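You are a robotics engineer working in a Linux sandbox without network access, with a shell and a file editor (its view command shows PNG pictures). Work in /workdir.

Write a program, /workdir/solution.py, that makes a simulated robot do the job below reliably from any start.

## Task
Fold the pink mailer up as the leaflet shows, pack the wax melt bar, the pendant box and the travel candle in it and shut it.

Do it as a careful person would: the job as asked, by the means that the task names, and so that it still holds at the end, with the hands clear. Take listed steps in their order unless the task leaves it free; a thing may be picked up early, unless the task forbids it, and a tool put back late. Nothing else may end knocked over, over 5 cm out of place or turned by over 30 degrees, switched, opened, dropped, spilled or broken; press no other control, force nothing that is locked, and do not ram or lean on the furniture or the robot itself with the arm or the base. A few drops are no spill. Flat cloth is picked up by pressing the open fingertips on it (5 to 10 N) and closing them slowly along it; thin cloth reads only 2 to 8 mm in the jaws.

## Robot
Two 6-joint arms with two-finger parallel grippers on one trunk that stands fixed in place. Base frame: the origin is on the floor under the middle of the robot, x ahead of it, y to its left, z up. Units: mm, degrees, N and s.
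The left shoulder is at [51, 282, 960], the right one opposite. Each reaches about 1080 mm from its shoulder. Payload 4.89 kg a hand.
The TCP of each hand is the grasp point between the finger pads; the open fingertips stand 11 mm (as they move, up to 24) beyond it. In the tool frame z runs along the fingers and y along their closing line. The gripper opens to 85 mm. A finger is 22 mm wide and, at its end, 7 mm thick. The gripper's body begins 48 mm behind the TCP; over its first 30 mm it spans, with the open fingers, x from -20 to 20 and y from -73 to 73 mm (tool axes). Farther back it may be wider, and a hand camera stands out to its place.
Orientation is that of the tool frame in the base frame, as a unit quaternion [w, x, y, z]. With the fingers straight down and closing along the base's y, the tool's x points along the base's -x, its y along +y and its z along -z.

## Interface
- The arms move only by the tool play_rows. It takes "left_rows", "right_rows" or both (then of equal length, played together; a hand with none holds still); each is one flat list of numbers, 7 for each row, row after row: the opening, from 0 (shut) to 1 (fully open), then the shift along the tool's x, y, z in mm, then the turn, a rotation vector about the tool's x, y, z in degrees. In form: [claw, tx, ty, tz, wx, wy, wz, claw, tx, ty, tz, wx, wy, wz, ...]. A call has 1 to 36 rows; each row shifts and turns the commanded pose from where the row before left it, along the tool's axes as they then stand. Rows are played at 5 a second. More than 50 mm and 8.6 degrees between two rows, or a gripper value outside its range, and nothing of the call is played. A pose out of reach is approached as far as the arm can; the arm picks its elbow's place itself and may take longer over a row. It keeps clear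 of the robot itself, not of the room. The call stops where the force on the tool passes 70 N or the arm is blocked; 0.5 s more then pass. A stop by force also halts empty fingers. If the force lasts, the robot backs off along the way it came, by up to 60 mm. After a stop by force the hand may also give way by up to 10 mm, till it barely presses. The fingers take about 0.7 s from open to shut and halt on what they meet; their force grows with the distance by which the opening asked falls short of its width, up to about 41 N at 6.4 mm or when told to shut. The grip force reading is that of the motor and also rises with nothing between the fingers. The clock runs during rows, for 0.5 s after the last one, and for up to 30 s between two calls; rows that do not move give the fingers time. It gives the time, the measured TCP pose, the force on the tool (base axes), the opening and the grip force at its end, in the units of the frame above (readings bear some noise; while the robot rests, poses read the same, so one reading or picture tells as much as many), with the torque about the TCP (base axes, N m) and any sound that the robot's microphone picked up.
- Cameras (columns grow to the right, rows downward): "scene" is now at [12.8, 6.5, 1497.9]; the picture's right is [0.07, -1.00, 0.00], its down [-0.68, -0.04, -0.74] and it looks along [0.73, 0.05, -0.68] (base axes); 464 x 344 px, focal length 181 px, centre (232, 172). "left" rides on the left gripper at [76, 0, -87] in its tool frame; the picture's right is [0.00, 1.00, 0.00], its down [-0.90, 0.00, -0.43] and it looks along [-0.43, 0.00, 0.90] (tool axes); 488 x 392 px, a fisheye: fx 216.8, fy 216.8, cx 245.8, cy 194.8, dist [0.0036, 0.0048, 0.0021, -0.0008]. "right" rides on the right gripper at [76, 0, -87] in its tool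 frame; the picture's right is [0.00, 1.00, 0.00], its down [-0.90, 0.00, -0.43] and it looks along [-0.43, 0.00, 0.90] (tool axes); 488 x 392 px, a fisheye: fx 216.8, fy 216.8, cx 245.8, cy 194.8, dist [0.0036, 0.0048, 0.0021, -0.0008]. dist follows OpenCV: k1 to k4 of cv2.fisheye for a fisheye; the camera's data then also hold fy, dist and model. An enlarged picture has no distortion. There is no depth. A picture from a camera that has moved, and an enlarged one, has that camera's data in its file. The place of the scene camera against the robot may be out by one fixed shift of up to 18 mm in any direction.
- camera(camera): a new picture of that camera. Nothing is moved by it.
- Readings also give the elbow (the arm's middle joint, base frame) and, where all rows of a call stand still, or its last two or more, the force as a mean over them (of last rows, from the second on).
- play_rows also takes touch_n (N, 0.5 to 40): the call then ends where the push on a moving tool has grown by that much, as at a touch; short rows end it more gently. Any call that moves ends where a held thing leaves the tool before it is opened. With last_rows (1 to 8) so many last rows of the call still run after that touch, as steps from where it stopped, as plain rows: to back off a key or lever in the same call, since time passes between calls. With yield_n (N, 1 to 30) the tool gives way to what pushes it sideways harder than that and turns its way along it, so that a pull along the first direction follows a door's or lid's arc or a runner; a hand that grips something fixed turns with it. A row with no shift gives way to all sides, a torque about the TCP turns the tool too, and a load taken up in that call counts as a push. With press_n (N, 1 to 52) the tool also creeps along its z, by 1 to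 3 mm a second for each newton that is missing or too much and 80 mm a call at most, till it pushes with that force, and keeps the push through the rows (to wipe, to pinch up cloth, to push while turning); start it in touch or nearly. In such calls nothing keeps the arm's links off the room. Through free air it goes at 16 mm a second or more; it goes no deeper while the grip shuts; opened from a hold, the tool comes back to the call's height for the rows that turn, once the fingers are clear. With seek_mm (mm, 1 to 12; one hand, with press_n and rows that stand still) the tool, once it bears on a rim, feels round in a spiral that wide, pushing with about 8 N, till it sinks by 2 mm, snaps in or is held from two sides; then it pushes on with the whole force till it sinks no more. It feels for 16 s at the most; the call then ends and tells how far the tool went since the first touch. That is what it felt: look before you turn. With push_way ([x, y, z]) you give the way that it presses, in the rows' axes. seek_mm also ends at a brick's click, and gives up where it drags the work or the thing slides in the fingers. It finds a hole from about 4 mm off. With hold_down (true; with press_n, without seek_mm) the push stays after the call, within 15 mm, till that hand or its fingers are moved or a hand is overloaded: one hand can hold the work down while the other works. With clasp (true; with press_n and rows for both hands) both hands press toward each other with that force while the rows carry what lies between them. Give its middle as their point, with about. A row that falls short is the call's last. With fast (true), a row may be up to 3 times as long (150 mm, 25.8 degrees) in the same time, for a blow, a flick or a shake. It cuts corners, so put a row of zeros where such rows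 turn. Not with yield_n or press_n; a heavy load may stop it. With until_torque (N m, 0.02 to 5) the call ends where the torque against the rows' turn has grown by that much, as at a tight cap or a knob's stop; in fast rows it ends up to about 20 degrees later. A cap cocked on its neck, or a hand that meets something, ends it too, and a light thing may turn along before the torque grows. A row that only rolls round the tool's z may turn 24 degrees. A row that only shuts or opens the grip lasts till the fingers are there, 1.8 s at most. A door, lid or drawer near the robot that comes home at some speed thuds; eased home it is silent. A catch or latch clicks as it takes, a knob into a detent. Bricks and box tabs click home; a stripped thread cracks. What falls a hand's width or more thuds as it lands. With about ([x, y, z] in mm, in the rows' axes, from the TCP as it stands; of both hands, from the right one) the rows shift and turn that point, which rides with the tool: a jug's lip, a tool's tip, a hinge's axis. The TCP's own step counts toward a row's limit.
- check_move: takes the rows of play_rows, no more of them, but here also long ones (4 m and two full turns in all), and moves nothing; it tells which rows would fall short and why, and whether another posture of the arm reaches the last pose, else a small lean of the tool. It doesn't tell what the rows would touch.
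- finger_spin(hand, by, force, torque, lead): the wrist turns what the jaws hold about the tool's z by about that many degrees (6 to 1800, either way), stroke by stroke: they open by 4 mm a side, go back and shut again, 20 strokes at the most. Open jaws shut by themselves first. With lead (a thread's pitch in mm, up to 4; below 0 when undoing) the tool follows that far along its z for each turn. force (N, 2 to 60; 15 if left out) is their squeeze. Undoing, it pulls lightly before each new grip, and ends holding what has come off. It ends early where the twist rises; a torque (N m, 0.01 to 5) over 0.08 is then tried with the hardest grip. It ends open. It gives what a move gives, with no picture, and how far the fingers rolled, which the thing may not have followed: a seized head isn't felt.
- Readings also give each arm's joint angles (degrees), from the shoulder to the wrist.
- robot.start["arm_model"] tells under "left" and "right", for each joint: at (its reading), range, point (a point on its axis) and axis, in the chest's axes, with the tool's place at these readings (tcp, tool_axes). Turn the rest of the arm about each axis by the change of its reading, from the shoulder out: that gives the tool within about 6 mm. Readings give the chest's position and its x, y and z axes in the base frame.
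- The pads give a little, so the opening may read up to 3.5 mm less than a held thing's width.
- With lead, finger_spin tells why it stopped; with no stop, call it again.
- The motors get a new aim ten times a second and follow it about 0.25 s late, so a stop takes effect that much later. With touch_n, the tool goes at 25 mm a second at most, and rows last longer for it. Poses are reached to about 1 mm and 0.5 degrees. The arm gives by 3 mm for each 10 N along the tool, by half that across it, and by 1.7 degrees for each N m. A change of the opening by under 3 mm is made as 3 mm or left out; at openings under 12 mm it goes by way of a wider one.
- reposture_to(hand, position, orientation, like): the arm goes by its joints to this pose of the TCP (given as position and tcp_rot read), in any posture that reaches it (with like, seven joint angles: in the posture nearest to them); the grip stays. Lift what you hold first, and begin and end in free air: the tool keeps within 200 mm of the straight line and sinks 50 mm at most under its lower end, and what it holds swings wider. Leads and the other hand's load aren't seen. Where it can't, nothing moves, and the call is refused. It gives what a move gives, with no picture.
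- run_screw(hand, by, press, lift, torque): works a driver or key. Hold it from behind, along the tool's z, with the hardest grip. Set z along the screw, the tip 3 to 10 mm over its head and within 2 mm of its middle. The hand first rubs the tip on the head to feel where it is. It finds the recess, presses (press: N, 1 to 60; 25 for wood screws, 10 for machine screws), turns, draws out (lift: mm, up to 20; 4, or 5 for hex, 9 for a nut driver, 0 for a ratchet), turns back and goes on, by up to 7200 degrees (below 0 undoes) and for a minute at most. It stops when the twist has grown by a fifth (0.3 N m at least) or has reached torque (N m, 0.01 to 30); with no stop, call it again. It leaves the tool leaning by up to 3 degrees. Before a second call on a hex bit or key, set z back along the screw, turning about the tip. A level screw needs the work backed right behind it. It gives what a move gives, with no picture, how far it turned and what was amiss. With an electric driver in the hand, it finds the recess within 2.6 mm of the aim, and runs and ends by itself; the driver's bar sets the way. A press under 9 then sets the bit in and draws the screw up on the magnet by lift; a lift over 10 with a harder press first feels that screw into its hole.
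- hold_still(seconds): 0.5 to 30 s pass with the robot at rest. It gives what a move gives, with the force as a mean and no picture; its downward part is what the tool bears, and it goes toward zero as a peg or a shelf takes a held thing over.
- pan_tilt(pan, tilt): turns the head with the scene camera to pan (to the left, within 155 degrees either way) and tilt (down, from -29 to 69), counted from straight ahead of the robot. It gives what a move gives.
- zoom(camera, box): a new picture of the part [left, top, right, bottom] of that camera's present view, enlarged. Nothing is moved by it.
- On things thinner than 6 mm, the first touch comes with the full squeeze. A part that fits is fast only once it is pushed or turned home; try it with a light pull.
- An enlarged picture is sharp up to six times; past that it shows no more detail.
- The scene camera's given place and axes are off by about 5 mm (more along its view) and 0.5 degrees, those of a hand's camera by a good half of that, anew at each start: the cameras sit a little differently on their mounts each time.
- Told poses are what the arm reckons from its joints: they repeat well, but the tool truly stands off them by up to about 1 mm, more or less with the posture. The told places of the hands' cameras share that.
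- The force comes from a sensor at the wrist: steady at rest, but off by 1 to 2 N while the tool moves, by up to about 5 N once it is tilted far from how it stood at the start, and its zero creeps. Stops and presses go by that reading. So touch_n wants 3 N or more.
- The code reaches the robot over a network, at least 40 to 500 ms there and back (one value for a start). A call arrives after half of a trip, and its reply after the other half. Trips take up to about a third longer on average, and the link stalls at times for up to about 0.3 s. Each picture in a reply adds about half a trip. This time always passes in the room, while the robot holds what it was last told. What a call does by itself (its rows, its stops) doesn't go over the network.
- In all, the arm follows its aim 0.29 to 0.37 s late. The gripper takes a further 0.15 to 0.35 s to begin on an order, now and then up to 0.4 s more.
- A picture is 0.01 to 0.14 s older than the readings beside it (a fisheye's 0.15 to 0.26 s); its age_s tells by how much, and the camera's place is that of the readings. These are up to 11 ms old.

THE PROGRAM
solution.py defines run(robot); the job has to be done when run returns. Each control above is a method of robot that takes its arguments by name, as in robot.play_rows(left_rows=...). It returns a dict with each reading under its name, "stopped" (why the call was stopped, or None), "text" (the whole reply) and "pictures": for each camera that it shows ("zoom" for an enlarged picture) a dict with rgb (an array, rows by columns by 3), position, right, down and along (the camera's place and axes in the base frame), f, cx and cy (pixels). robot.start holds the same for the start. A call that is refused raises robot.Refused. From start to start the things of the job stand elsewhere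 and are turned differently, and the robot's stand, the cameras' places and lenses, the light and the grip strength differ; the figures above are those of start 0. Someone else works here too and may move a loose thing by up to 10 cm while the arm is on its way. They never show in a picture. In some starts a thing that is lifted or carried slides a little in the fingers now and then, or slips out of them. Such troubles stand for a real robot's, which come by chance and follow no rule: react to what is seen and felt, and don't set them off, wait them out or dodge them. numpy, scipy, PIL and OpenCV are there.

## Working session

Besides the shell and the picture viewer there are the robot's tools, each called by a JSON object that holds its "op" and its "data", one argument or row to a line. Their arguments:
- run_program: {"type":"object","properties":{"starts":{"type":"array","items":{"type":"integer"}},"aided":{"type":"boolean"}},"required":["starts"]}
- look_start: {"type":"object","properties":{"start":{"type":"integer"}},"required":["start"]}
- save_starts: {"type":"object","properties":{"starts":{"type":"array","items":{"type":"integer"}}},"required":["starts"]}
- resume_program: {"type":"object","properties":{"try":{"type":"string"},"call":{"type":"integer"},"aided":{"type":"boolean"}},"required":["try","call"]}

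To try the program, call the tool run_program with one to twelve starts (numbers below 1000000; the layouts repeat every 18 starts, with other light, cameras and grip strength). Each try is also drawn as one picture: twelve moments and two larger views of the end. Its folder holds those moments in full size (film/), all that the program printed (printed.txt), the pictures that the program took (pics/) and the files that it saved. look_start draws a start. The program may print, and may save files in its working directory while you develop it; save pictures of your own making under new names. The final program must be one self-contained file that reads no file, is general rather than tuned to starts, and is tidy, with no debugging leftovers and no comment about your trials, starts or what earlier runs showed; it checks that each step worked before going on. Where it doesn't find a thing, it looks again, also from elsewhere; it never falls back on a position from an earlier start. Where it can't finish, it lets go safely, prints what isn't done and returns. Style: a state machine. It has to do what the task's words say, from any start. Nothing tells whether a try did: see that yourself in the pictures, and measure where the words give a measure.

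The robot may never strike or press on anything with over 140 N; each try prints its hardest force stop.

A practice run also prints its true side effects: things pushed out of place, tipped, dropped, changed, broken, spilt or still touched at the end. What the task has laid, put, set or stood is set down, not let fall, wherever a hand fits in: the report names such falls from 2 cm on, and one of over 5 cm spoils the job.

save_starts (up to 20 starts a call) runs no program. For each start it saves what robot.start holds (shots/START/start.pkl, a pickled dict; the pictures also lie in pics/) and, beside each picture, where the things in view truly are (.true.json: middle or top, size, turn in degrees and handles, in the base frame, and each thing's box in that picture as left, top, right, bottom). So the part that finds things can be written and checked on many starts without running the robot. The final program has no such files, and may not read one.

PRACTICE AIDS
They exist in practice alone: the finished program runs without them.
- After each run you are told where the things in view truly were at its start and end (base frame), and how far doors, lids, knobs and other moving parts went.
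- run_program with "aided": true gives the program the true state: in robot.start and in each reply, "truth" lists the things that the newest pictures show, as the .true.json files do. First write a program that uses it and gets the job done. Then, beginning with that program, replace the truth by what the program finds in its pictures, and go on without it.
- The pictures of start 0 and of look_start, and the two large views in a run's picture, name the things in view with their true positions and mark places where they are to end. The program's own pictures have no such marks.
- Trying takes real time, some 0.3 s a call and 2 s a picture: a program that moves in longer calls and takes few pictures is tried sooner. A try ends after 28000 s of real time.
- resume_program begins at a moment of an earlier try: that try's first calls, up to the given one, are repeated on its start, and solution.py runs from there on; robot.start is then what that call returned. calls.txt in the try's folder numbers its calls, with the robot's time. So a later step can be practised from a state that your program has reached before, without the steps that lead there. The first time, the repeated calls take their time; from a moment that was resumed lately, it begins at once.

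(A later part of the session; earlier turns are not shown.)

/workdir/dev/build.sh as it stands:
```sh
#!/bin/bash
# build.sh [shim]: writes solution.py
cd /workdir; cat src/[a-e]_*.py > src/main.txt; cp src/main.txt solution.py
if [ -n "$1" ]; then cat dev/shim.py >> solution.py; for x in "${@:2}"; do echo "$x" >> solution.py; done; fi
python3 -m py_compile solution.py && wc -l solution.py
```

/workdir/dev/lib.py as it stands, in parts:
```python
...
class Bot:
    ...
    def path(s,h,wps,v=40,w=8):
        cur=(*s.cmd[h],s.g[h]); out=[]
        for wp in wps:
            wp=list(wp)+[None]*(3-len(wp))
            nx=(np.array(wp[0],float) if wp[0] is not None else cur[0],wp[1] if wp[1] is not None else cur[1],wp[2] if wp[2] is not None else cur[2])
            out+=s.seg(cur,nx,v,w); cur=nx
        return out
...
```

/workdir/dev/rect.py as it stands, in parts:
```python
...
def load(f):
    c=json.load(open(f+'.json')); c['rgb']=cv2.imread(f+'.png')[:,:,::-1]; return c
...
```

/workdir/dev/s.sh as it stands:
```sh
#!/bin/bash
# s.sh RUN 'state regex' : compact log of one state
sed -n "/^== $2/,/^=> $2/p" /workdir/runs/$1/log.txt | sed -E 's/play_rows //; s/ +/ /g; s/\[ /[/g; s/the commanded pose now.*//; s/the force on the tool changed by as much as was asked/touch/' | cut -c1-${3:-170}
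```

```bash
cd /workdir; sed -n 460,787p solution.py; echo ......; sed -n 298,362p src/e_job.py
```

```text
# ---------------------------------------------------------------------------------------------

MOST_ROWS = 36
JAWS = 85.0
PAD = 6.4
DOWN = np.diag([-1.0, 1.0, -1.0])


class Blocked(Exception):
    """A move was stopped by force."""

    def __init__(self, side, reason):
        super().__init__(f"the {NAMES[side]} hand was {reason}")
        self.side = side


def tip_reach(opening):
    """How far the fingertips stand beyond the TCP; they swing on links."""
    return np.sqrt(57.2 ** 2 - (opening * JAWS / 2 - 5) ** 2) - 32.5


def tool_axes(lean=0.0, toward=180.0, roll=0.0, side=LEFT):
    """Fingers down and camera to the front, then rolled about the vertical, then with the hand's
    body leant toward an azimuth (0 is +u, 90 is +v). For the right side the mirror image."""
    return turn(turn(Z, side * toward) @ Y, lean) @ turn(Z, side * roll) @ DOWN


def tips_at(u, v, z, axes=DOWN, opening=0.0):
    """The pose with the middle between the fingertips at this place."""
    return Pose(np.array([u, v, z], float), axes, opening).backed(tip_reach(opening))


def touching(point, normal, axes, opening=0.0, finger=0):
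    """The pose in which a fingertip touches a plane over this point of it.

    finger: 1 or -1 for the finger on that side of the tool's y, 0 for the two together."""
    half, reach = opening * JAWS / 2, tip_reach(opening)
    end = ((11, 0, 0), (11, PAD, 0), (7, PAD, 7), (7, 13, 9))
    corners = np.array([[sign * x, which * (half + y), reach - back] for x, y, back in end
                        for sign in (1, -1) for which in ((finger,) if finger else (1, -1))])
    middle = np.array([0, finger * (half + PAD / 2), reach])
    stand_off = -((corners - middle) @ axes.T @ normal).min()
    return Pose(point + stand_off * np.asarray(normal) - axes @ middle, axes, opening)


def spaced(start, poses, pace, turn_pace):
    """The way through the poses in steps of at most this shift and turn."""
    path = []
    for pose in poses:
        shift, spin = pose.point - start.point, turn_between(start.axes, pose.axes)
        count = max(np.linalg.norm(shift) / pace, np.linalg.norm(spin) / turn_pace, 1)
        path += [Pose(start.point + part * shift, start.axes @ turn(spin, part), pose.opening)
                 for part in np.linspace(0, 1, int(np.ceil(count - 1e-6)) + 1)[1:]]
        start = pose
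    return path


def rows_along(start, poses):
    rows = []
    for pose in poses:
        rows += [pose.opening, *start.axes.T @ (pose.point - start.point),
                 *turn_between(start.axes, pose.axes)]
        start = pose
    return [float(number) for number in rows]


class Arm:
    """One arm. It keeps the commanded pose (aim), from which the rows of the next call start."""

    def __init__(self, robot, side):
        self.robot = robot
        self.side = side
        self.name = NAMES[side]
        self.mount = np.zeros(6)
        self.cast = np.ones(3)
        self.reply = robot.start
        self.aim = self.measured()
        self.carrying = False
        self.clicks = 0

    def listen(self, reply):
        """Count the clicks heard during a call; gives the reply on."""
        self.clicks += sum(line.count("click") for line in reply["text"].splitlines()
                           if line.startswith("heard"))
        return reply

    def reading(self, name):
        return np.array(self.reply[f"{self.name}_{name}"], float)

    def measured(self):
        axes = Rotation.from_quat(np.roll(self.reading("tcp_rot"), -1)).as_matrix()
        return Pose(self.reading("position"), axes, min(1.0, float(self.reading("finger_gap")) / JAWS))

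    def here(self, frame):
        return frame.pose_to_local(self.aim)

    def tips(self, frame):
        """Where the fingertips are measured to be."""
        pose = self.measured()
        return frame.to_local(pose.backed(-tip_reach(pose.opening)).point)

    def move(self, frame, *poses, pace=40.0, turn_pace=8.0, **options):
        """Go through the poses, by at most the pace a row. True if a touch ended the move.

        If what the hand carries leaves it, the move ends there and `carrying` turns False."""
        path = spaced(self.aim, map(frame.pose_to_base, poses), pace, turn_pace)
        while path:
            catching_up = spaced(self.aim, path[:1], 49, 8.5)[:-1]
            stop = self.play((catching_up + path)[:MOST_ROWS], options)
            if stop and "as was asked" in stop:
                return True
            if stop and "left the tool" not in stop:
                raise Blocked(self.side, stop)
            if stop and self.carrying:
                self.carrying = False
                break
            # Card that comes off a finger, or a row out of reach, ends the call but not the move.
            last = re.search(r"(?:stopped in|arm can:) row (\d+)", self.reply["text"])
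            played = int(last.group(1)) - bool(stop) if last else MOST_ROWS
            path = path[max(1, played - len(catching_up)):]
        return False

    def play(self, poses, options):
        rows = {f"{self.name}_rows": rows_along(self.aim, poses)}
        self.reply = self.listen(self.robot.play_rows(**rows, **options))
        # The robot's commanded pose is the measured one, but for what the arm gives under load.
        asked, now = poses[-1], self.measured()
        force = now.axes.T @ self.reading("contact_force")
        give = now.axes @ (force * [0.15, 0.15, 0.3]) * (np.linalg.norm(force) > 2.5)
        shift, spin = now.point - give - asked.point, turn_between(asked.axes, now.axes)
        astray = np.linalg.norm(shift) > 1.3 or np.linalg.norm(spin) > 1.2
        trust = 1.0 if astray or self.reply["stopped"] or "press_n" in options else 0.35
        self.aim = Pose(asked.point + trust * shift, asked.axes @ turn(spin, trust), asked.opening)
        return self.reply["stopped"]

    def reaches(self, frame, *poses):
        rows = rows_along(self.aim, [frame.pose_to_base(pose) for pose in poses])
        return "short" not in self.robot.check_move(**{f"{self.name}_rows": rows})["text"]

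    def stay(self, rows=1, **options):
        self.move(BASE, *[self.aim] * rows, **options)

    def grip(self, opening):
        self.move(BASE, self.aim.opened(opening))

    def holds(self, width):
        return bool(abs(self.reading("finger_gap") - width - 1) < 4 and self.reading("grip_force") > 5)

    def holds_card(self):
        return bool(1.5 < self.reading("finger_gap") < 5)

    def lower(self, depth, force, pace=1.5):
        """Go down by the depth at most, till the push has grown by the force. True on a touch."""
        return self.move(BASE, self.aim.shifted(z=-depth), pace=pace, touch_n=force)

    def hold_down(self, force):
        self.stay(5, press_n=force, hold_down=True, push_way=[float(x) for x in -self.aim.axes[2]])

    def wait(self, seconds):
        self.reply = self.robot.hold_still(seconds=seconds)

    def look(self, frame=BASE, *poses):
        """Go through the poses, come to rest and take a picture.

        The exposure wavers, so a washed-out picture is taken anew, and the best one is kept."""
        if poses:
            self.move(frame, *poses, poses[-1], poses[-1])
        views = []
        while len(views) < 6 and all(view.washed_out > 0.015 for view in views):
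            reply = self.listen(self.robot.camera(camera=self.name))
            views.append(View(reply["pictures"][self.name], self.mount, self.cast))
        return min(views, key=lambda view: view.washed_out)


# ---------------------------------------------------------------------------------------------
# Hand poses for the folds, in the mailer's frame
# ---------------------------------------------------------------------------------------------

SETTING_TIME = 7.0
LID_AT_REST = -13.0


def both(name, angle):
    return {(name, side): angle for side in (LEFT, RIGHT)}


ERECTED = {"front": 90, "back": 88, "lid": LID_AT_REST, **both("front ear", 90), **both("back ear", 90),
           **both("outer", 90), **both("top", 90), **both("inner", 90)}


def overhead(side, roll=90.0):
    """Clear above the mailer's side; rolled by 90 degrees, the camera is over the mailer."""
    return tips_at(10, side * 106, 230, tool_axes(roll=roll, side=side))


def parked(side):
    return tips_at(-10, side * 200, 200, tool_axes(20, 90, 0, side))


def flat_hold(u, z):
    """The right hand, leaning far to the front, with both open fingertips on the flat blank."""
    return touching(np.array([u, 0, z], float), Z, tool_axes(56), 0.6)


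def back_stroke(angle):
    """The left finger lifts the back wall by the tuck flap, then slides down to push the wall."""
    radius = np.interp(angle, [84, 104], [188, 58])
    early, late = np.interp(angle, [62, 84], [0, 1]), np.interp(angle, [104, 134], [0, 1])
    axes = tool_axes(68 - 38 * late, 95 - 35 * early - 45 * late, 5 - 35 * early + 20 * late)
    folds = {"back": angle, "lid": np.interp(radius, [67, 188], [0, 10])}
    u = HALF_DEPTH + radius
    name = "tuck" if u > TUCK_HINGE else "lid" if u > LID_HINGE else "back"
    return touching(*outer_face(folds, name, u, 58 - 48 * late), axes)


def front_pinch(side, angle=90.0):
    """A pinch on the front wall from its free edge, the hand leaning out to its side."""
    fold = turn(Y, angle - 90)
    place = np.array([-HALF_DEPTH, 0, CARD / 2]) + fold @ [0, side * 48, 36]
    return tips_at(*place, fold @ tool_axes(25, 90, -90, side))


def front_ear_stroke(side, angle):
    axes = tool_axes(np.interp(angle, [0, 90, 160], [14, 10, 8]),
                     np.interp(angle, [0, 90, 160], [140, 90, 70]), 0, side)
    name = "front ear", side
    return touching(*outer_face({"front": 90, name: angle}, name, -78.5, side * (EAR_HINGE + 36)), axes)


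def back_ear_stroke(side, angle, height=26.0):
    """The finger comes in under the wing. It ends low, so that it does not tip the wall back."""
    if angle < 0:
        return back_ear_stroke(side, 0, height).shifted(-0.78 * angle, 0.3 * side * angle)
    axes = tool_axes(np.interp(angle, [10, 50, 100, 150], [57, 50, 24, 18]),
                     np.interp(angle, [0, 45, 100, 150], [72, 95, 125, 165]),
                     np.interp(angle, [0, 30], [-18, 0]), side)
    name, u = ("back ear", side), 52.5 + np.interp(angle, [70, 130], [height, 13])
    return touching(*outer_face({"back": 91, name: angle}, name, u, side * (EAR_HINGE + 36)), axes)


def back_push(angle):
    """The right finger behind the back wall, come in under the wing."""
    return touching(*outer_face({"back": angle}, "back", HALF_DEPTH + 48, -76), tool_axes(62, -50))


def side_stroke(side, total, opening=0.0):
    """A finger on the inner wall raises the side and rolls it over; total sums its three creases."""
    outer = min(90.0, 0.87 * total)
    rest = (total - outer) / 2
    folds = {("outer", side): outer, ("top", side): min(rest, 90), ("inner", side): rest}
    axes = (turn(X, -side * np.interp(total, [15, 70, 150, 200, 235], [64, 48, 15, 15, 0]))
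            @ tool_axes(np.interp(total, [70, 200], [16, 10])))
    u, v = np.interp(total, [15, 70], [-36, -4]), np.interp(total, [150, 180, 225], [214, 207, 219])
    finger = -side if opening else 0
    return touching(*outer_face(folds, ("inner", side), u, side * v), axes, opening, finger)


def side_raise(side, outer):
    """The open jaws astride a side wall that has sprung back, turned with it about its foot."""
    upright, swing = side_stroke(side, 198, 0.6), turn(X, side * (outer - 90))
    foot = PANELS["outer", side].hinge + CARD / 2 * Z
    return Pose(foot + swing @ (upright.point - foot), swing @ upright.axes, upright.opening)


def side_squeeze(side, gap):
    """The jaws astride the double wall, the outer finger keeping to the outer wall. Toward the
    end they rise with the inner wall, whose tabs ride up on the floor."""
    return tips_at(-4, side * min(89.9, 96 - gap / 2), np.interp(gap, [0, 24, 51], [23, 20, 30]),
                   tool_axes(10), gap / JAWS)


def wall_press(side):
    """The shut fingers over a side wall's top, toward its inner edge, where a push turns it best."""
    return tips_at(0, side * (WALL_MIDDLE - 2), RIM + 6, tool_axes(10))


def wall_touch(side):
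    """Both open fingertips against a side wall from outside."""
    name = "outer", side
    return touching(*outer_face(ERECTED, name, -15, side * 143), rim_hold(side).axes, 0.6)


def rim_hold(side):
    """Both open fingertips on a side wall's top."""
    return tips_at(-15, side * 98, RIM - 0.8, tool_axes(22, 90, -90, side), 0.6)


def gripping(item, u, v, z, axes):
    """A light grip on a thing whose foot is at this place."""
    pose = touching(np.array([u, v, z + item.held_at]), Z, axes, item.width / JAWS)
    return pose.opened((item.width - 4) / JAWS)


def wing_stroke(side, angle):
    if angle < 0:
        return wing_stroke(side, 0).shifted(-0.78 * angle, 0.1 * side * angle)
    axes = tool_axes(np.interp(angle, [10, 50, 100, 150], [45, 40, 28, 18]),
                     np.interp(angle, [0, 45, 100, 150], [75, 95, 125, 165]),
                     np.interp(angle, [0, 30], [-15, 0]), side)
    name, u, v = ("wing", side), LID_HINGE + 44, side * (WING_HINGE + 42)
    return touching(*outer_face({**ERECTED, name: angle}, name, u, v), axes)


def tuck_pinch(lid, tuck):
    """A pinch on the tuck flap from its end."""
    axes, shift = panel_place({**ERECTED, "lid": lid, "tuck": tuck}, "tuck")
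    place = axes @ [TUCK_HINGE + 30, 20, CARD / 2] + shift
    return tips_at(*place, axes @ np.column_stack([Y, -Z, -X]))


def lid_stroke(angle):
    """The front finger of the open hand curls the tuck flap in behind the front wall and so draws
    the lid along; from there on the rear finger presses the lid down."""
    opening = 0.5
    if angle <= 63:
        folds = {**ERECTED, "lid": angle,
                 "tuck": np.interp(angle, [-13, 0, 15, 25, 35, 45], [66, 85, 98, 106, 111, 113])}
        axes = tool_axes(np.interp(angle, [29, 63], [0, 32]), 180, -90)
        return touching(*outer_face(folds, "tuck", TUCK_HINGE + 40, 0), axes, opening, -1)
    along = np.interp(angle, [63, 69, 78], [66, 66, 84])
    point, normal = outer_face({**ERECTED, "lid": angle}, "lid", LID_HINGE + along, 0)
    fall = point[2] + CARD / 2 - np.interp(angle, [63, 70, 90], [78, 76, 73])
    axes = tool_axes(np.degrees(np.arcsin(fall / (opening * JAWS + PAD))), 180, -90)
    return touching(point, normal, axes, opening, 1)


# ---------------------------------------------------------------------------------------------
# The job: each step gives True if it worked, False to be tried again, or a step to go back to
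......
                felt = arm.tips(box)[1] + 0.3 * arm.reading("contact_force") @ box.axes[:, 1]
                box = self.box = box.shifted(v=felt - side * WALL_MIDDLE)
                arm.stay(4, press_n=8)  # so that the tabs sink in as the grip slackens
                break
        arm.grip(0.3)
        over_wall = wall_press(side)
        arm.move(box, over_wall.shifted(z=16).opened(0.3), pace=15)
        arm.move(box, over_wall.shifted(z=14), over_wall, pace=5)
        arm.stay(6, press_n=22)
        arm.move(BASE, arm.measured().shifted(z=35).opened(0), pace=15)
        if not arm.clicks:
            self.folds.update({(name, side): 55 for name in SIDE_PANELS})
            return ROLL[side]
        self.folds.update({(name, side): 90 for name in SIDE_PANELS})
        self.inspect(side)
        return True

    # -- packing --

    def hold_rim(self, side):
        """The rim is narrow, so the hand first feels for the wall."""
        arm, touch, hold = self.arms[side], wall_touch(side), rim_hold(side)
        arm.move(self.box, parked(side), touch.shifted(0, side * 30, 70), touch.shifted(v=side * 12))
        if arm.move(self.box, touch.shifted(v=-side * 10), pace=1, touch_n=4):
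            self.box = self.box.shifted(v=self.box.pose_to_local(arm.measured()).point[1] - touch.point[1])
        clear = touch.shifted(v=side * 5)
        arm.move(self.box, clear, clear.shifted(z=30), hold.shifted(z=12), pace=12)
        arm.move(self.box, hold.shifted(z=3), pace=4)
        arm.hold_down(20)
        return abs(arm.tips(self.box)[2] - RIM) < 8

    def release_rim(self, side):
        arm, pose = self.arms[side], rim_hold(side)
        arm.move(self.box, pose.shifted(z=12), pace=4)
        arm.move(self.box, pose.shifted(-10, side * 50, 70), parked(side))

    def set_on_table(self):
        """The right hand slides the box fully onto the table, where the left holds it by its rim."""
        self.slide_box(self.goal.shifted(28, PACKING_Y - self.goal.origin[1]))
        self.inspect(LEFT)
        if not self.hold_rim(LEFT):
            self.release_rim(LEFT)
            return False
        self.unpinch(RIGHT)
        self.pinching = None
        return True

    def find_item(self, item):
        table = self.box.shifted(100, -370, TRAY_FLOOR)
        for u, v in ((130, -340), (90, -250), (60, -470), (200, -350), (-20, -300)):
            view = self.right.look(self.box, tips_at(u, v, 230, DOWN, 1))
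            place = spot(view, item, (table, 280, 280))
            if place:
                return place
        return None

    def plan_grasp(self, item, place):
        """A frame at the thing and the open hand's pose with a fingertip at its foot's height.

        The camera is on the robot's side, and the hand leans no more than the arm's reach needs."""
        away = place.origin - RIGHT_SHOULDER
        bearing = np.degrees(np.arctan2(away[1], away[0]))
        askew = 0 if item.length == item.width else wrap(place.yaw - bearing, 180)
        frame = Frame(place.origin, bearing + askew)
        further = 3 * turn(Z, -askew) @ X
```

```bash
cd /workdir; awk '{printf "%s:%s:%s ", $1,$2,substr($4,1,5)}' runs/083_start5266/calls.txt | cut -d' ' -f140-370 | fold -w 220; cat dev/shim.py
```

```text
140:416.0:play_ 141:417.9:play_ 142:425.9:play_ 143:429.5:play_ 144:437.4:play_ 145:437.6:camer 146:440.7:play_ 147:443.0:play_ 148:444.3:play_ 149:446.1:play_ 150:448.4:play_ 151:450.3:play_ 152:451.9:play_ 153:454.1:pl
ay_ 154:455.5:play_ 155:459.2:play_ 156:459.5:camer 157:464.1:play_ 158:466.0:play_ 159:466.3:camer 160:472.6:play_ 161:476.9:play_ 162:479.0:play_ 163:480.5:play_ 164:482.5:play_ 165:483.9:play_ 166:486.5:play_ 167:489.
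8:play_ 168:492.2:play_ 169:492.4:camer 170:493.1:check 171:493.3:check 172:493.5:check 173:493.8:check 174:494.1:check 175:494.3:check 176:494.8:check 177:495.0:check 178:495.2:check 179:498.6:play_ 180:498.8:camer 181:
499.4:check 182:499.6:check 183:499.9:check 184:500.1:check 185:500.4:check 186:500.6:check 187:500.9:check 188:501.1:check 189:501.3:check 190:502.8:play_ 191:505.2:play_ 192:507.3:play_ 193:509.0:play_ 194:509.2:camer 
195:512.8:play_ 196:513.1:camer 197:513.7:check 198:514.0:check 199:514.2:check 200:514.5:check 201:514.7:check 202:518.0:play_ 203:518.2:camer 204:518.8:check 205:519.0:check 206:519.2:check 207:519.4:check 208:519.7:ch
eck 209:521.2:play_ 210:523.6:play_ 211:525.7:play_ 212:527.4:play_ 213:527.6:camer 214:529.6:play_ 215:535.0:play_ 216:536.2:play_ 217:537.3:play_ 218:538.4:play_ 219:539.5:play_ 220:540.6:play_ 221:541.7:play_ 222:542.
8:play_ 223:543.9:play_ 224:545.0:play_ 225:546.9:play_ 226:550.1:play_ 227:550.4:camer 228:551.0:check 229:551.3:check 230:551.5:check 231:551.8:check 232:552.0:check 233:555.3:play_ 234:555.6:camer 235:556.1:check 236:
556.4:check 237:556.7:check 238:556.9:check 239:557.2:check 240:558.7:play_ 241:561.1:play_ 242:563.2:play_ 243:564.9:play_ 244:565.1:camer 245:567.1:play_ 246:571.6:play_ 247:572.7:play_ 248:573.8:play_ 249:574.9:play_ 
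250:576.0:play_ 251:577.3:play_ 252:578.4:play_ 253:579.4:play_ 254:580.5:play_ 255:581.8:play_ 256:582.9:play_ 257:584.0:play_ 258:585.1:play_ 259:587.0:play_ 260:590.5:play_ 261:590.7:camer 262:591.3:check 263:591.5:ch
eck 264:591.8:check 265:592.0:check 266:592.2:check 267:595.5:play_ 268:595.7:camer 269:596.2:check 270:596.5:check 271:596.7:check 272:597.0:check 273:597.2:check 274:598.8:play_ 275:601.2:play_ 276:603.3:play_ 277:605.
0:play_ 278:605.2:camer 279:607.2:play_ 280:613.4:play_ 281:614.5:play_ 282:615.6:play_ 283:616.7:play_ 284:618.0:play_ 285:619.1:play_ 286:620.2:play_ 287:621.4:play_ 288:622.5:play_ 289:623.6:play_ 290:625.5:play_ 291:
628.7:play_ 292:629.0:camer 293:629.4:camer 294:629.7:camer 295:630.3:check 296:630.6:check 297:630.9:check 298:631.1:check 299:631.3:check 300:634.6:play_ 301:634.8:camer 302:635.4:check 303:635.7:check 304:635.9:check 
305:636.1:check 306:636.4:check 307:637.9:play_ 308:640.3:play_ 309:642.4:play_ 310:644.0:play_ 311:644.2:camer 312:646.2:play_ 313:650.1:play_ 314:651.3:play_ 315:652.3:play_ 316:653.4:play_ 317:654.6:play_ 318:655.7:pl
ay_ 319:656.8:play_ 320:657.8:play_ 321:659.1:play_ 322:660.3:play_ 323:661.4:play_ 324:662.4:play_ 325:663.5:play_ 326:664.6:play_ 327:665.7:play_ 328:666.9:play_ 329:668.8:play_ 330:672.1:play_ 331:672.4:camer 332:673.
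0:check 333:673.2:check 334:673.5:check 335:673.7:check 336:677.2:play_ 337:677.4:camer 338:678.1:check 339:678.4:check 340:678.7:check 341:678.9:check 342:679.1:check 343:680.6:play_ 344:683.1:play_ 345:685.2:play_ 346:
686.9:play_ 347:687.2:camer 348:689.2:play_ 349:692.5:play_ 350:695.5:play_ 351:696.7:play_ 352:697.8:play_ 353:698.9:play_ 354:700.0:play_ 355:701.0:play_ 356:702.2:play_ 357:703.3:play_ 358:704.4:play_ 359:705.4:play_ 
360:707.5:play_ 361:713.4:play_ 362:716.1:play_ 363:718.5:play_ 364:721.2:play_ 


# ======== dev shim ========
import pickle, time, json
np.set_printoptions(precision=1, suppress=True, linewidth=200)
OPT = {}
SH = {'left front ear':'LFE','right front ear':'RFE','left back ear':'LBE','right back ear':'RBE','front wall':'F','back wall':'B','left outer wall':'LO','right outer wall':'RO','left wall top':'LT','right wall top':'RT','left inner wall':'LI','right inner wall':'RI','lid':'lid','left lid wing':'LW','right lid wing':'RW','tuck flap':'T'}
class Spy:
    def __init__(s, robot):
        s.robot = robot; s.start = robot.start; s.Refused = robot.Refused; s.n = 0; s.T = {}; s.now = {}; s.job = None; s.state = ''; s.log = open('log.txt', 'w'); s.clock = 0; s.note(robot.start)
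    def note(s, r):
        s.now = {t['name'].replace('pink mailer ', ''): t for t in r.get('truth', [])}; s.T.update(s.now); s.clock = r.get('clock', s.clock)
    def angles(s): return ' '.join(f"{v}={s.T[k]['now']:.0f}{'' if k in s.now else '?'}" for k, v in SH.items() if k in s.T and abs(s.T[k]['now']) > 1.5)
    def box(s):
        m = s.T.get('pink mailer')
        return Frame([*m['centre'][:2], 740], m['yaw'] + 90) if m else None
    def boxerr(s):
        b = s.box()
        if b is None or s.job.box is None: return ''
        m = s.T['pink mailer']
        return f"box {b.origin[:2]} {b.yaw:.0f} z{m['centre'][2]:.0f} t{m['tilt']} err {b.to_local(s.job.box.origin)} {wrap(s.job.box.yaw - b.yaw):.1f}"
    def items(s):
        b = s.box()
        return ' '.join(f"{i.name.split()[1]}{b.to_local(s.T[i.name]['centre']).round()}{wrap(s.T[i.name]['yaw'] - b.yaw, 180):.0f}t{s.T[i.name]['tilt']}" for i in ITEMS if i.name in s.T and b)
    def __getattr__(s, name):
        def call(**kw):
            t0 = time.time(); r = getattr(s.robot, name)(**kw); s.n += 1; s.note(r)
            extra = [l for l in r.get('text', '').split('\n') if l.strip() and not l.startswith(('left_', 'right_', 'clock', 'chest', 'head', 'taken', 'truth', 'left joints', 'right joints')) and 'of its own' not in l]
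            h = 'left' if 'left_rows' in kw else 'right' if 'right_rows' in kw else None; d = ''
            if name == 'play_rows':
                a = s.job.arms[LEFT if h == 'left' else RIGHT]; old = a.reply; a.reply = r
                d = f"{h[0]} {len(kw[h + '_rows']) // 7}r tips{a.tips(s.job.box or BASE)} F{a.reading('contact_force')} gap {a.reading('finger_gap'):.1f} grip {a.reading('grip_force'):.0f} " + ' '.join(f'{k}={v}' for k, v in kw.items() if k.endswith('_n')); a.reply = old
            if name == 'camera':
                p = dict(r['pictures'][kw['camera']]); p['rgb'] = cv2.imencode('.png', p['rgb'])[1]; j = s.job
                pickle.dump(dict(pic=p, cam=kw['camera'], state=s.state, T=s.T, seen=list(s.now), box=j.box and (j.box.origin, j.box.yaw), folds=j.folds, mounts=[j.left.mount, j.right.mount], aims=[tuple(j.left.aim), tuple(j.right.aim)]), open(f'v{s.n:03d}.pkl', 'wb'))
            packing = any(i.name in s.state for i in ITEMS)
            if name == 'check_move' and 'short' in r['text']: return r
            print(f"  {s.n} {s.clock:.0f}s {name} {d} | {s.items() if packing else s.angles()}", *(l[:200] for l in extra), file=s.log, flush=True)
            return r
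        return call
_run, _init, _play, _align, _search, _fa, _fe = run, Job.__init__, Arm.play, align, search, fold_angle, find_table_edge
def run(robot):
    global STATES, align, search, fold_angle, find_table_edge
    spy = Spy(robot); t0 = time.time()
    def init(job, r):
        _init(job, r); spy.job = job
        if 'resume' in OPT:
            d = pickle.load(open(OPT['resume'], 'rb')); spy.n = d['n']
            for k, v in d['frames'].items(): setattr(job, k, Frame(*v))
            for k, v in d['plain'].items(): setattr(job, k, v)
            for a, (aim, mount, carrying) in zip((job.left, job.right), d['arms']): a.aim = Pose(*aim); a.mount[:] = mount; a.carrying = carrying
        if 'setup' in OPT: OPT['setup'](job)
    def play(arm, poses, options):
        stop = _play(arm, poses, options); d = arm.measured().point - poses[-1].point
        if not stop and 'press_n' not in options and np.linalg.norm(d) > 4 and np.linalg.norm(arm.reading('contact_force')) < 8: print('   SHORT', d, file=spy.log)
        return stop
    def align(views, frame, looks, *a, **k):
        f, sh = _align(views, frame, looks, *a, **k); print(f'   align {f.origin} {f.yaw:.1f} moved {f.origin - frame.origin} share {sh:.2f}', file=spy.log); return f, sh
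    def search(*a):
        f, sc = _search(*a)
        if spy.state != 'find the blank': print(f'   search {f.origin} {f.yaw:.0f} score {sc:.2f}', file=spy.log)
        return f, sc
    def fold_angle(*a):
        r = _fa(*a); print(f'   fold {a[3]} {r[0]:.0f} score {r[1]:.2f}', file=spy.log); return r
    def find_table_edge(*a):
        r = _fe(*a); print(f'   edge {r[0].origin} {r[0].yaw:.2f} strength {r[1]:.2f}', file=spy.log); return r
    Job.__init__ = init; Arm.play = play
    def wrapped(state):
        def action(job, *a):
            spy.state = state.name; print(f'== {state.name} (after call {spy.n})', file=spy.log)
            pickle.dump(dict(n=spy.n, frames={k: (v.origin, v.yaw) for k, v in vars(job).items() if isinstance(v, Frame)}, plain={k: v for k, v in vars(job).items() if isinstance(v, (int, float, str, list, type(None))) or k == 'folds'}, arms=[(tuple(x.aim), x.mount, x.carrying) for x in (job.left, job.right)]), open(f's{spy.n:03d}.pkl', 'wb'))
            ok = state.action(job, *a); packing = any(i.name in state.name for i in ITEMS)
            print(f"=> {state.name}: {ok} {spy.clock:.0f}s real {time.time() - t0:.0f} {spy.items() if packing else spy.angles()} {spy.boxerr()}", file=spy.log, flush=True)
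            return ok
        return state._replace(action=action)
    names = [s.name for s in STATES]
    STATES = [wrapped(s) for s in STATES[names.index(OPT.get('first', names[0])):names.index(OPT.get('last', names[-1])) + 1] if not any(w in s.name for w in OPT.get('skip', ()))]
    _run(spy)
    print(spy.angles(), spy.items(), file=spy.log); spy.log.close()
```

```bash
cd /workdir; cat > /tmp/p.py <<'E'
import glob,json,os,sys,numpy as np
from PIL import Image, ImageDraw
pics=sorted(glob.glob('/workdir/runs/083_start5266/pics/*_right.png'))
print([os.path.basename(p)[:3] for p in pics])
sel=pics[-18:]
out=Image.new('RGB',(300*6,260*3))
for k,p in enumerate(sel):
    j=json.load(open(p[:-3]+'json'))
    out.paste(Image.open(p).crop((94,40,394,300)),(300*(k%6),260*(k//6))); ImageDraw.Draw(out).text((300*(k%6)+3,260*(k//6)+3),os.path.basename(p)+' '+str(np.round(j['position'])),fill=(255,0,0))
out.save('/workdir/view/b.png')
E
python3 /tmp/p.py
```

```text
['000', '032', '034', '037', '132', '143', '156', '168', '208', '220', '234', '236', '243', '254', '268', '276', '286', '304', '311', '321', '336', '337', '338', '345', '355', '376', '382', '393']
```

View /workdir/view/b.png

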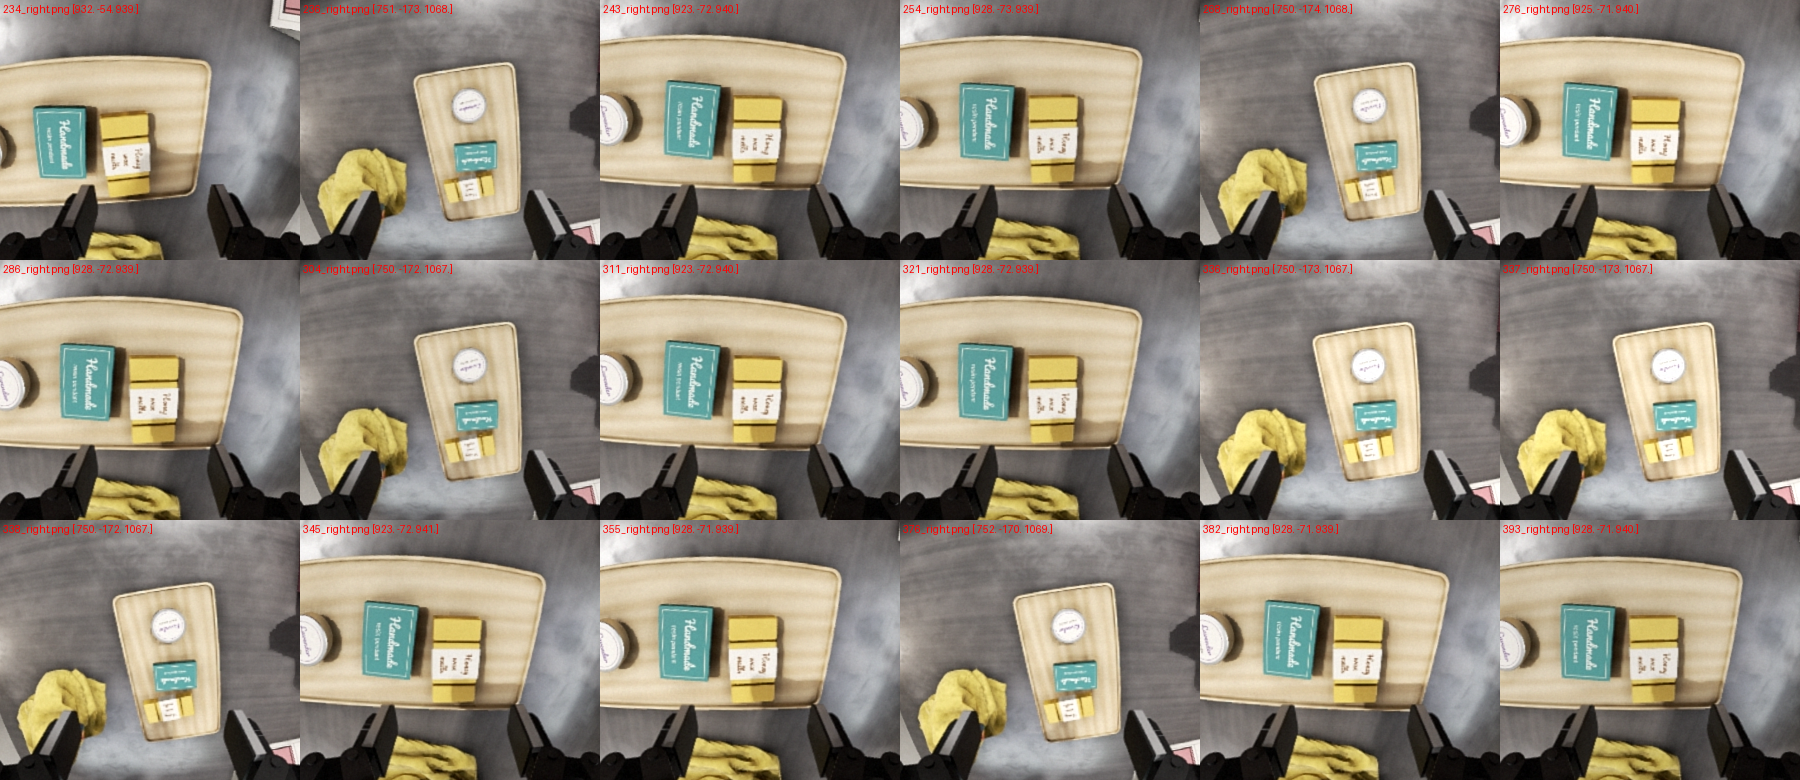

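```bash
cd /workdir; dev/build.sh shim; ls /tmp/diag.py; cat /tmp/diag.py 2>/dev/null | head -30; cat dev/kin.py | head -60; sed -n 1,60p dev/dry.py
```

```text
1551 solution.py
/tmp/diag.py
def _ang(s):
    S='right' if 'left' not in s.state else 'left'
    o,t,i=(s.T.get(f'{S} {k}',{'now':0})['now'] for k in ('outer wall','wall top','inner wall'))
    a=np.radians(np.cumsum([o,t,i])); L=np.array([67.5,7.3,68.2]); q=''.join('' if f'{S} {k}' in s.now else '?' for k in ('outer wall','wall top','inner wall'))
    return f"B={s.T['back wall']['now']:.0f} O={o:.1f} T={t:.1f} I={i:.1f}{q} tab v={93.5+L@np.cos(a):.2f} z={1.5+L@np.sin(a):.2f}"
Spy.angles=_ang
def setup(job):
    arm=job.right; box=job.box; arm.aim=box.pose_to_base(side_stroke(RIGHT,225,0.6)); job.left.aim=job.left.measured().opened(0)
    arm.move(box, *(side_squeeze(RIGHT, gap) for gap in (47, 43, 39, 35, 31, 28, 28)), pace=10)
    arm.move(box, *(side_squeeze(RIGHT, gap) for gap in GAPS))
    arm.grip(0.3); arm.move(box,arm.here(box).shifted(z=80),pace=15); arm.move(box,arm.here(box).shifted(z=10).opened(0))
    job.square_back_wall(RIGHT); job.roll_again(RIGHT)
    job.square_back_wall=job.roll_again=job.inspect=job.let_go=lambda *a:None
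OPT.update(resume='/workdir/runs/057_start2121/s000.pkl',first='lock the right side wall',last='lock the right side wall',setup=setup)
TRIES=1
import numpy as np,pickle
from scipy.spatial.transform import Rotation as Rot
from scipy.optimize import least_squares
S=pickle.load(open('/workdir/shots/0/start.pkl','rb')); M=S['arm_model']; IDX=[0,1,3,4,5,6]
def fk(h,q,pts=False):
    m=M[h]; R=np.eye(3); t=np.zeros(3); P=[]
    for k,i in enumerate(IDX):
        a=np.array(m['axis'][i]); a/=np.linalg.norm(a); c=np.array(m['point'][i])
        P.append(R@c+t+[0,0,960])
        Ri=Rot.from_rotvec(a*np.radians(q[k]-m['at'][i])).as_matrix()
        t=t+R@(c-Ri@c); R=R@Ri
    p=R@np.array(m['tcp'])+t+[0,0,960]; Rt=R@np.array(m['tool_axes']).T
    return (p,Rt,P) if pts else (p,Rt)
def ik(h,p,R,q0=None):
    m=M[h]; lo=[m['range'][i][0] for i in IDX]; hi=[m['range'][i][1] for i in IDX]
    if q0 is None: q0=[m['at'][i] for i in IDX]
    def f(q):
        a,B=fk(h,q); return np.r_[a-p,200*Rot.from_matrix(B@R.T).as_rotvec()]
    r=least_squares(f,np.clip(q0,np.array(lo)+.01,np.array(hi)-.01),bounds=(lo,hi),max_nfev=60); return r.x,np.linalg.norm(r.fun)
"""kinematic dry run: reach, joint jumps, extents, clearance against the model"""
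import sys,json; sys.path.insert(0,'/workdir/dev')
import kin, geo, pickle
exec(open('/workdir/src/main.txt').read())
np.set_printoptions(precision=0,suppress=True,linewidth=200)
K=int(sys.argv[1]); CLEAR=len(sys.argv)>2
T={}
for n in('scene','left','right'):
    for t in json.load(open(f'/workdir/shots/{K}/pics/000_{n}.true.json'))['things']: T[t['name']]=t
MAP={'front':'F','back':'B','lid':'lid','tuck':'T'}
for s,S in((1,'L'),(-1,'R')):
    for a,b in(('front ear','FE'),('back ear','BE'),('wing','W'),('outer','O'),('top','T'),('inner','I')): MAP[a,s]=S+b
class Mock:
    class Refused(Exception): pass
    def __init__(s):
        s.start=pickle.load(open(f'/workdir/shots/{K}/start.pkl','rb')); s.t=0; s.n=0; s.pics=0
        s.p={h:(np.array(s.start[h+'_position']),geo.q2R(s.start[h+'_tcp_rot']),1.) for h in('left','right')}
        s.q={h:np.array(s.start[h+'_joint angles'])[kin.IDX] for h in('left','right')}; s.ext=[0,0]; s.state=''; s.log={}
    def reply(s,stop=None):
        r={'text':'heard: click','stopped':stop,'pictures':{'left':None,'right':None}}
        for h,(p,R,g) in s.p.items(): r.update({h+'_position':p,h+'_tcp_rot':geo.R2q(R),h+'_finger_gap':max(3,g*85),h+'_contact_force':[0,0,0],h+'_grip_force':30})
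        return r
    def note(s,k,v,t):
        if v>s.log.get(k,(-1e9,))[0]: s.log[k]=(v,t)
    def play_rows(s,**kw):
        h='left' if 'left_rows' in kw else 'right'; rows=np.reshape(kw[h+'_rows'],(-1,7)); s.n+=1; s.t+=.8+.2*len(rows); assert len(rows)<=36
        for i,r in enumerate(rows):
            assert np.linalg.norm(r[1:4])<=50 and np.linalg.norm(r[4:])<=8.6 and 0<=r[0]<=1,r
            p,R,g=s.p[h]; p=p+R@r[1:4]; R=R@turn(r[4:],1); s.p[h]=(p,R,r[0]); q,e=kin.ik(h,p,R,s.q[h]); jump=np.abs(q-s.q[h]).max(); s.q[h]=q
            if e>1: s.note(h+' short',e,f'call {s.n} {p} {q}')
            if jump>16: s.note(h+' jump',jump,f'call {s.n} {p} {q}')
            if abs(q[2])<22: s.note(h+' straight',-abs(q[2]),f'call {s.n} {p}')
            P=np.array(kin.fk(h,q,True)[2]); s.ext=[min(s.ext[0],P[3:,1].min()),max(s.ext[1],P[3:,1].max())]
            if CLEAR and job.box is not None and np.linalg.norm(r[1:4])>9:
                B=geo.Box(*job.box.origin[:2],job.box.yaw); o=s.p['right' if h=='left' else 'left']
                for w in geo.clear(B,{MAP[k]:v for k,v in job.folds.items()},s.p[h],6,600-B.o[0],o).split():
                    n,d=w.split('='); 
                    if float(d)<(25 if 'hand' in n else 6): s.note(h+' '+n.split(':')[0],-float(d),f'{n} call {s.n} row {i+1}/{len(rows)} {B.inv(p+R[:,2]*tip_reach(r[0]))}')
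            if 'touch_n' in kw and 'draw' in s.state and (p+R[:,2]*tip_reach(r[0]))[2]<743: return s.reply('as was asked')
            if 'touch_n' in kw and ('set the box' in s.state or 'rim' in s.state) and i==11: return s.reply('as was asked')
            if 'touch_n' in kw and 'front wall' in s.state and i==3: return s.reply('as was asked')
            if 'touch_n' in kw and 'lay' in s.state and abs(r[3])<2 and i==8: return s.reply('as was asked')
        return s.reply()
    def hold_still(s,seconds): s.t+=seconds; return s.reply()
    def camera(s,camera): s.pics+=1; s.t+=.5; return s.reply()
    def check_move(s,**kw):
        p,R,g=s.p['right']; q=s.q['right']
        for r in np.reshape(kw['right_rows'],(-1,7)):
            p=p+R@r[1:4]; R=R@turn(r[4:],1); q,e=kin.ik('right',p,R,q)
            if e>1: return {'text':'short'}
        return {'text':'ok'}
class View:
    def __init__(s,*a): pass
    def colour_cast(s): return 1
    def shows_pink(s,f,p): return np.zeros(len(p),bool)
align=lambda v,f,*a,**k:(f,1)
def spot_blank(s,*a):
    if s.box is None: t=T['pink mailer']; s.box=Frame([*t['centre'][:2],740],t['yaw']+90)
    return True
Job.spot_blank=spot_blank; Job.measure_fold=lambda j,side,n:(j.inspect(side),j.folds[n])[1]
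```

{"op": "run_program", "data": {
  "starts": [5266,5247],
  "aided": true
}}

```text
start 5266: the program ran to its end; ended at 861 s after 333 calls; force stops 0; side effects: none; picture: runs/084_start5266/film.png
truly, at the start (base frame, mm): pink mailer middle [768.0, 226.0, 741.0], turned -123.0 degrees; wax melt bar middle [986.0, -119.0, 752.0], turned -78.0 degrees; pink mailer inside top [771.0, 224.0, 743.0], turned -123.0 degrees; pendant box middle [902.0, -133.0, 752.0], turned -85.0 degrees; travel candle middle [819.0, -146.0, 752.0], turned -75.0 degrees; pink mailer front wall middle [694.0, 274.0, 741.0], turned to 0.0 degrees (shut 90.0, open 0.0); pink mailer right front ear middle [633.0, 179.0, 741.0], turned to -0.0 degrees (shut 90.0, open 0.0); pink mailer left front ear middle [758.0, 369.0, 741.0], turned to -0.0 degrees (shut 90.0, open 0.0); pink mailer right outer wall middle [698.0, 120.0, 741.0], turned to -0.0 degrees (shut 90.0, open 0.0); pink mailer right wall top middle [678.0, 89.0, 741.0], turned to 0.0 degrees (shut 90.0, open 0.0); pink mailer right inner wall middle [658.0, 58.0, 741.0], turned to 0.0 degrees (shut 90.0, open 0.0); pink mailer left outer wall middle [838.0, 333.0, 741.0], turned to -0.0 degrees (shut 90.0, open 0.0); pink mailer left wall top middle [858.0, 364.0, 741.0], turned to 0.0 degrees (shut 90.0, open 0.0); pink mailer back wall middle [842.0, 178.0, 741.0], turned to -0.0 degrees (shut 90.0, open 0.0); pink mailer right back ear middle [778.0, 84.0, 741.0], turned to 0.0 degrees (shut 90.0, open 0.0); pink mailer left inner wall middle [878.0, 395.0, 741.0], turned to 0.0 degrees (shut 90.0, open 0.0)
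truly, at the end (base frame, mm): pink mailer middle [698.0, 169.0, 741.0], turned -91.0 degrees; pink mailer right wall top middle [697.0, 79.0, 810.0], turned to 89.4 degrees (shut 90.0, open 0.0); pink mailer right outer wall middle [697.0, 76.0, 776.0], turned to 89.6 degrees (shut 90.0, open 0.0); pink mailer right lid wing middle [699.0, 88.0, 782.0], turned to 92.5 degrees (shut 90.0, open 0.0); pink mailer left wall top middle [699.0, 260.0, 810.0], turned to 86.8 degrees (shut 90.0, open 0.0); pink mailer left outer wall middle [699.0, 263.0, 776.0], turned to 89.6 degrees (shut 90.0, open 0.0); pink mailer left inner wall middle [699.0, 256.0, 776.0], turned to 92.6 degrees (shut 90.0, open 0.0); pink mailer lid middle [698.0, 169.0, 807.0], turned to 91.4 degrees (shut 90.0, open 0.0); pink mailer front wall middle [644.0, 170.0, 775.0], turned to 89.3 degrees (shut 90.0, open 0.0); order tray middle [902.0, -133.0, 745.0], turned -81.0 degrees
truly, parts that move: pink mailer front wall turns from 90 (shut) to 0 (open) degrees: 0 at the start, -3 to 89.9 on the way, 89.3 at the end; pink mailer right front ear turns from 90 (shut) to 0 (open) degrees: -0 at the start, -0 to 154.8 on the way, 89.5 at the end; pink mailer left front ear turns from 90 (shut) to 0 (open) degrees: -0 at the start, -0 to 154.2 on the way, 89.5 at the end; pink mailer right outer wall turns from 90 (shut) to 0 (open) degrees: -0 at the start, -0 to 90.4 on the way, 89.6 at the end; pink mailer right wall top turns from 90 (shut) to 0 (open) degrees: 0 at the start, 0 to 99.3 on the way, 89.4 at the end; pink mailer right inner wall turns from 90 (shut) to 0 (open) degrees: 0 at the start, 0 to 108.9 on the way, 90 at the end; pink mailer left outer wall turns from 90 (shut) to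 0 (open) degrees: -0 at the start, -0 to 90.4 on the way, 89.6 at the end; pink mailer left wall top turns from 90 (shut) to 0 (open) degrees: 0 at the start, 0 to 99.3 on the way, 86.8 at the end
The mailer is folded, packed and shut.

start 5247: the program ran to its end; ended at 914 s after 367 calls; force stops 0; side effects: none; picture: runs/084_start5247/film.png
truly, at the start (base frame, mm): pink mailer middle [754.0, 175.0, 741.0], turned -85.0 degrees; wax melt bar middle [932.0, -257.0, 752.0], turned 169.0 degrees; pink mailer inside top [758.0, 176.0, 743.0], turned -85.0 degrees; pendant box middle [953.0, -175.0, 752.0], turned 162.0 degrees; travel candle middle [974.0, -93.0, 752.0], turned 172.0 degrees; pink mailer left front ear middle [658.0, 281.0, 741.0], turned to -0.0 degrees (shut 90.0, open 0.0); pink mailer front wall middle [666.0, 168.0, 741.0], turned to 0.0 degrees (shut 90.0, open 0.0); pink mailer left outer wall middle [743.0, 302.0, 741.0], turned to -0.0 degrees (shut 90.0, open 0.0); pink mailer left wall top middle [739.0, 339.0, 741.0], turned to 0.0 degrees (shut 90.0, open 0.0); pink mailer right front ear middle [677.0, 54.0, 741.0], turned to -0.0 degrees (shut 90.0, open 0.0); pink mailer left inner wall middle [736.0, 376.0, 741.0], turned to 0.0 degrees (shut 90.0, open 0.0); pink mailer right outer wall middle [765.0, 48.0, 741.0], turned to -0.0 degrees (shut 90.0, open 0.0); pink mailer left back ear middle [830.0, 296.0, 741.0], turned to 0.0 degrees (shut 90.0, open 0.0); pink mailer back wall middle [842.0, 183.0, 741.0], turned to -0.0 degrees (shut 90.0, open 0.0); yellow rainbow t-shirt middle [994.0, -449.0, 773.0], its own corners (two of the hem, then the upper outer ends) [[928.0, -452.0, 741.0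], [984.0, -454.0, 741.0], [1022.0, -548.0, 741.0], [936.0, -371.0, 746.0]], the middle of its top edge [1077.0, -455.0, 742.0], 20% lying open; pink mailer right wall top middle [768.0, 11.0, 741.0], turned to 0.0 degrees (shut 90.0, open 0.0)
truly, at the end (base frame, mm): pink mailer middle [696.0, 169.0, 741.0], turned -90.0 degrees; pink mailer right wall top middle [697.0, 79.0, 809.0], turned to 91.0 degrees (shut 90.0, open 0.0); pink mailer right outer wall middle [697.0, 76.0, 776.0], turned to 89.6 degrees (shut 90.0, open 0.0); pink mailer right lid wing middle [698.0, 89.0, 782.0], turned to 93.7 degrees (shut 90.0, open 0.0); pink mailer left wall top middle [695.0, 260.0, 810.0], turned to 87.1 degrees (shut 90.0, open 0.0); pink mailer left outer wall middle [695.0, 263.0, 776.0], turned to 89.6 degrees (shut 90.0, open 0.0); pink mailer left inner wall middle [695.0, 256.0, 776.0], turned to 92.3 degrees (shut 90.0, open 0.0); pink mailer lid middle [696.0, 169.0, 807.0], turned to 91.4 degrees (shut 90.0, open 0.0); pink mailer front wall middle [642.0, 169.0, 775.0], turned to 89.3 degrees (shut 90.0, open 0.0); order tray middle [953.0, -175.0, 745.0], turned 166.0 degrees
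truly, parts that move: pink mailer left front ear turns from 90 (shut) to 0 (open) degrees: -0 at the start, -0 to 154.8 on the way, 89.5 at the end; pink mailer front wall turns from 90 (shut) to 0 (open) degrees: 0 at the start, -3 to 90.1 on the way, 89.3 at the end; pink mailer left outer wall turns from 90 (shut) to 0 (open) degrees: -0 at the start, -0 to 90.4 on the way, 89.6 at the end; pink mailer left wall top turns from 90 (shut) to 0 (open) degrees: 0 at the start, 0 to 99.4 on the way, 87.1 at the end; pink mailer right front ear turns from 90 (shut) to 0 (open) degrees: -0 at the start, -0 to 155.2 on the way, 89.6 at the end; pink mailer left inner wall turns from 90 (shut) to 0 (open) degrees: 0 at the start, 0 to 109 on the way, 92.3 at the end; pink mailer right outer wall turns from 90 (shut) to 0 (open) degrees: -0 at the start, -0 to 90.4 on the way, 89.6 at the end; pink mailer left back ear turns from 90 (shut) to 0 (open) degrees: 0 at the start, -73.3 to 158.5 on the way, 89.5 at the end
Did not manage to take the travel candle (try 1).
Did not manage to lay the travel candle in (try 1).
Did not manage to take the travel candle (try 2).
The mailer is folded, packed and shut.
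```

```bash
cd /workdir; dev/s.sh 084_start5247 'travel' 400 | grep -v -E 'search|align|check_move' | sed -E 's/melt\[[^]]*\][-0-9]*t[0-9]* box\[[^]]*\][-0-9]*t[0-9]* //' | cut -c1-190 | head -64; grep '^== take the wax' runs/084_start5266/log.txt; awk '{printf "%s:%s:%s ", $1,$2,substr($4,1,5)}' runs/083_start5247/calls.txt | cut -d' ' -f295-370 | fold -w 220
```

```text
== take the wax melt bar (after call 167)
295:761.6:play_ 296:767.5:play_ 297:775.3:hold_ 298:778.4:play_ 299:779.9:play_ 300:781.7:play_ 301:784.0:play_ 302:792.2:play_ 303:795.6:play_ 304:797.6:play_ 305:801.2:play_ 306:809.0:hold_ 307:811.5:play_ 308:814.6:pl
ay_ 309:818.8:play_ 310:819.1:camer 311:821.5:play_ 312:823.9:play_ 313:825.6:play_ 314:829.5:play_ 315:837.3:hold_ 316:839.8:play_ 317:843.1:play_ 318:847.3:play_ 319:847.5:camer 320:850.1:play_ 321:851.7:play_ 322:853.
7:play_ 323:857.4:play_ 324:861.2:hold_ 325:864.7:play_ 326:865.0:camer 327:867.5:play_ 
```

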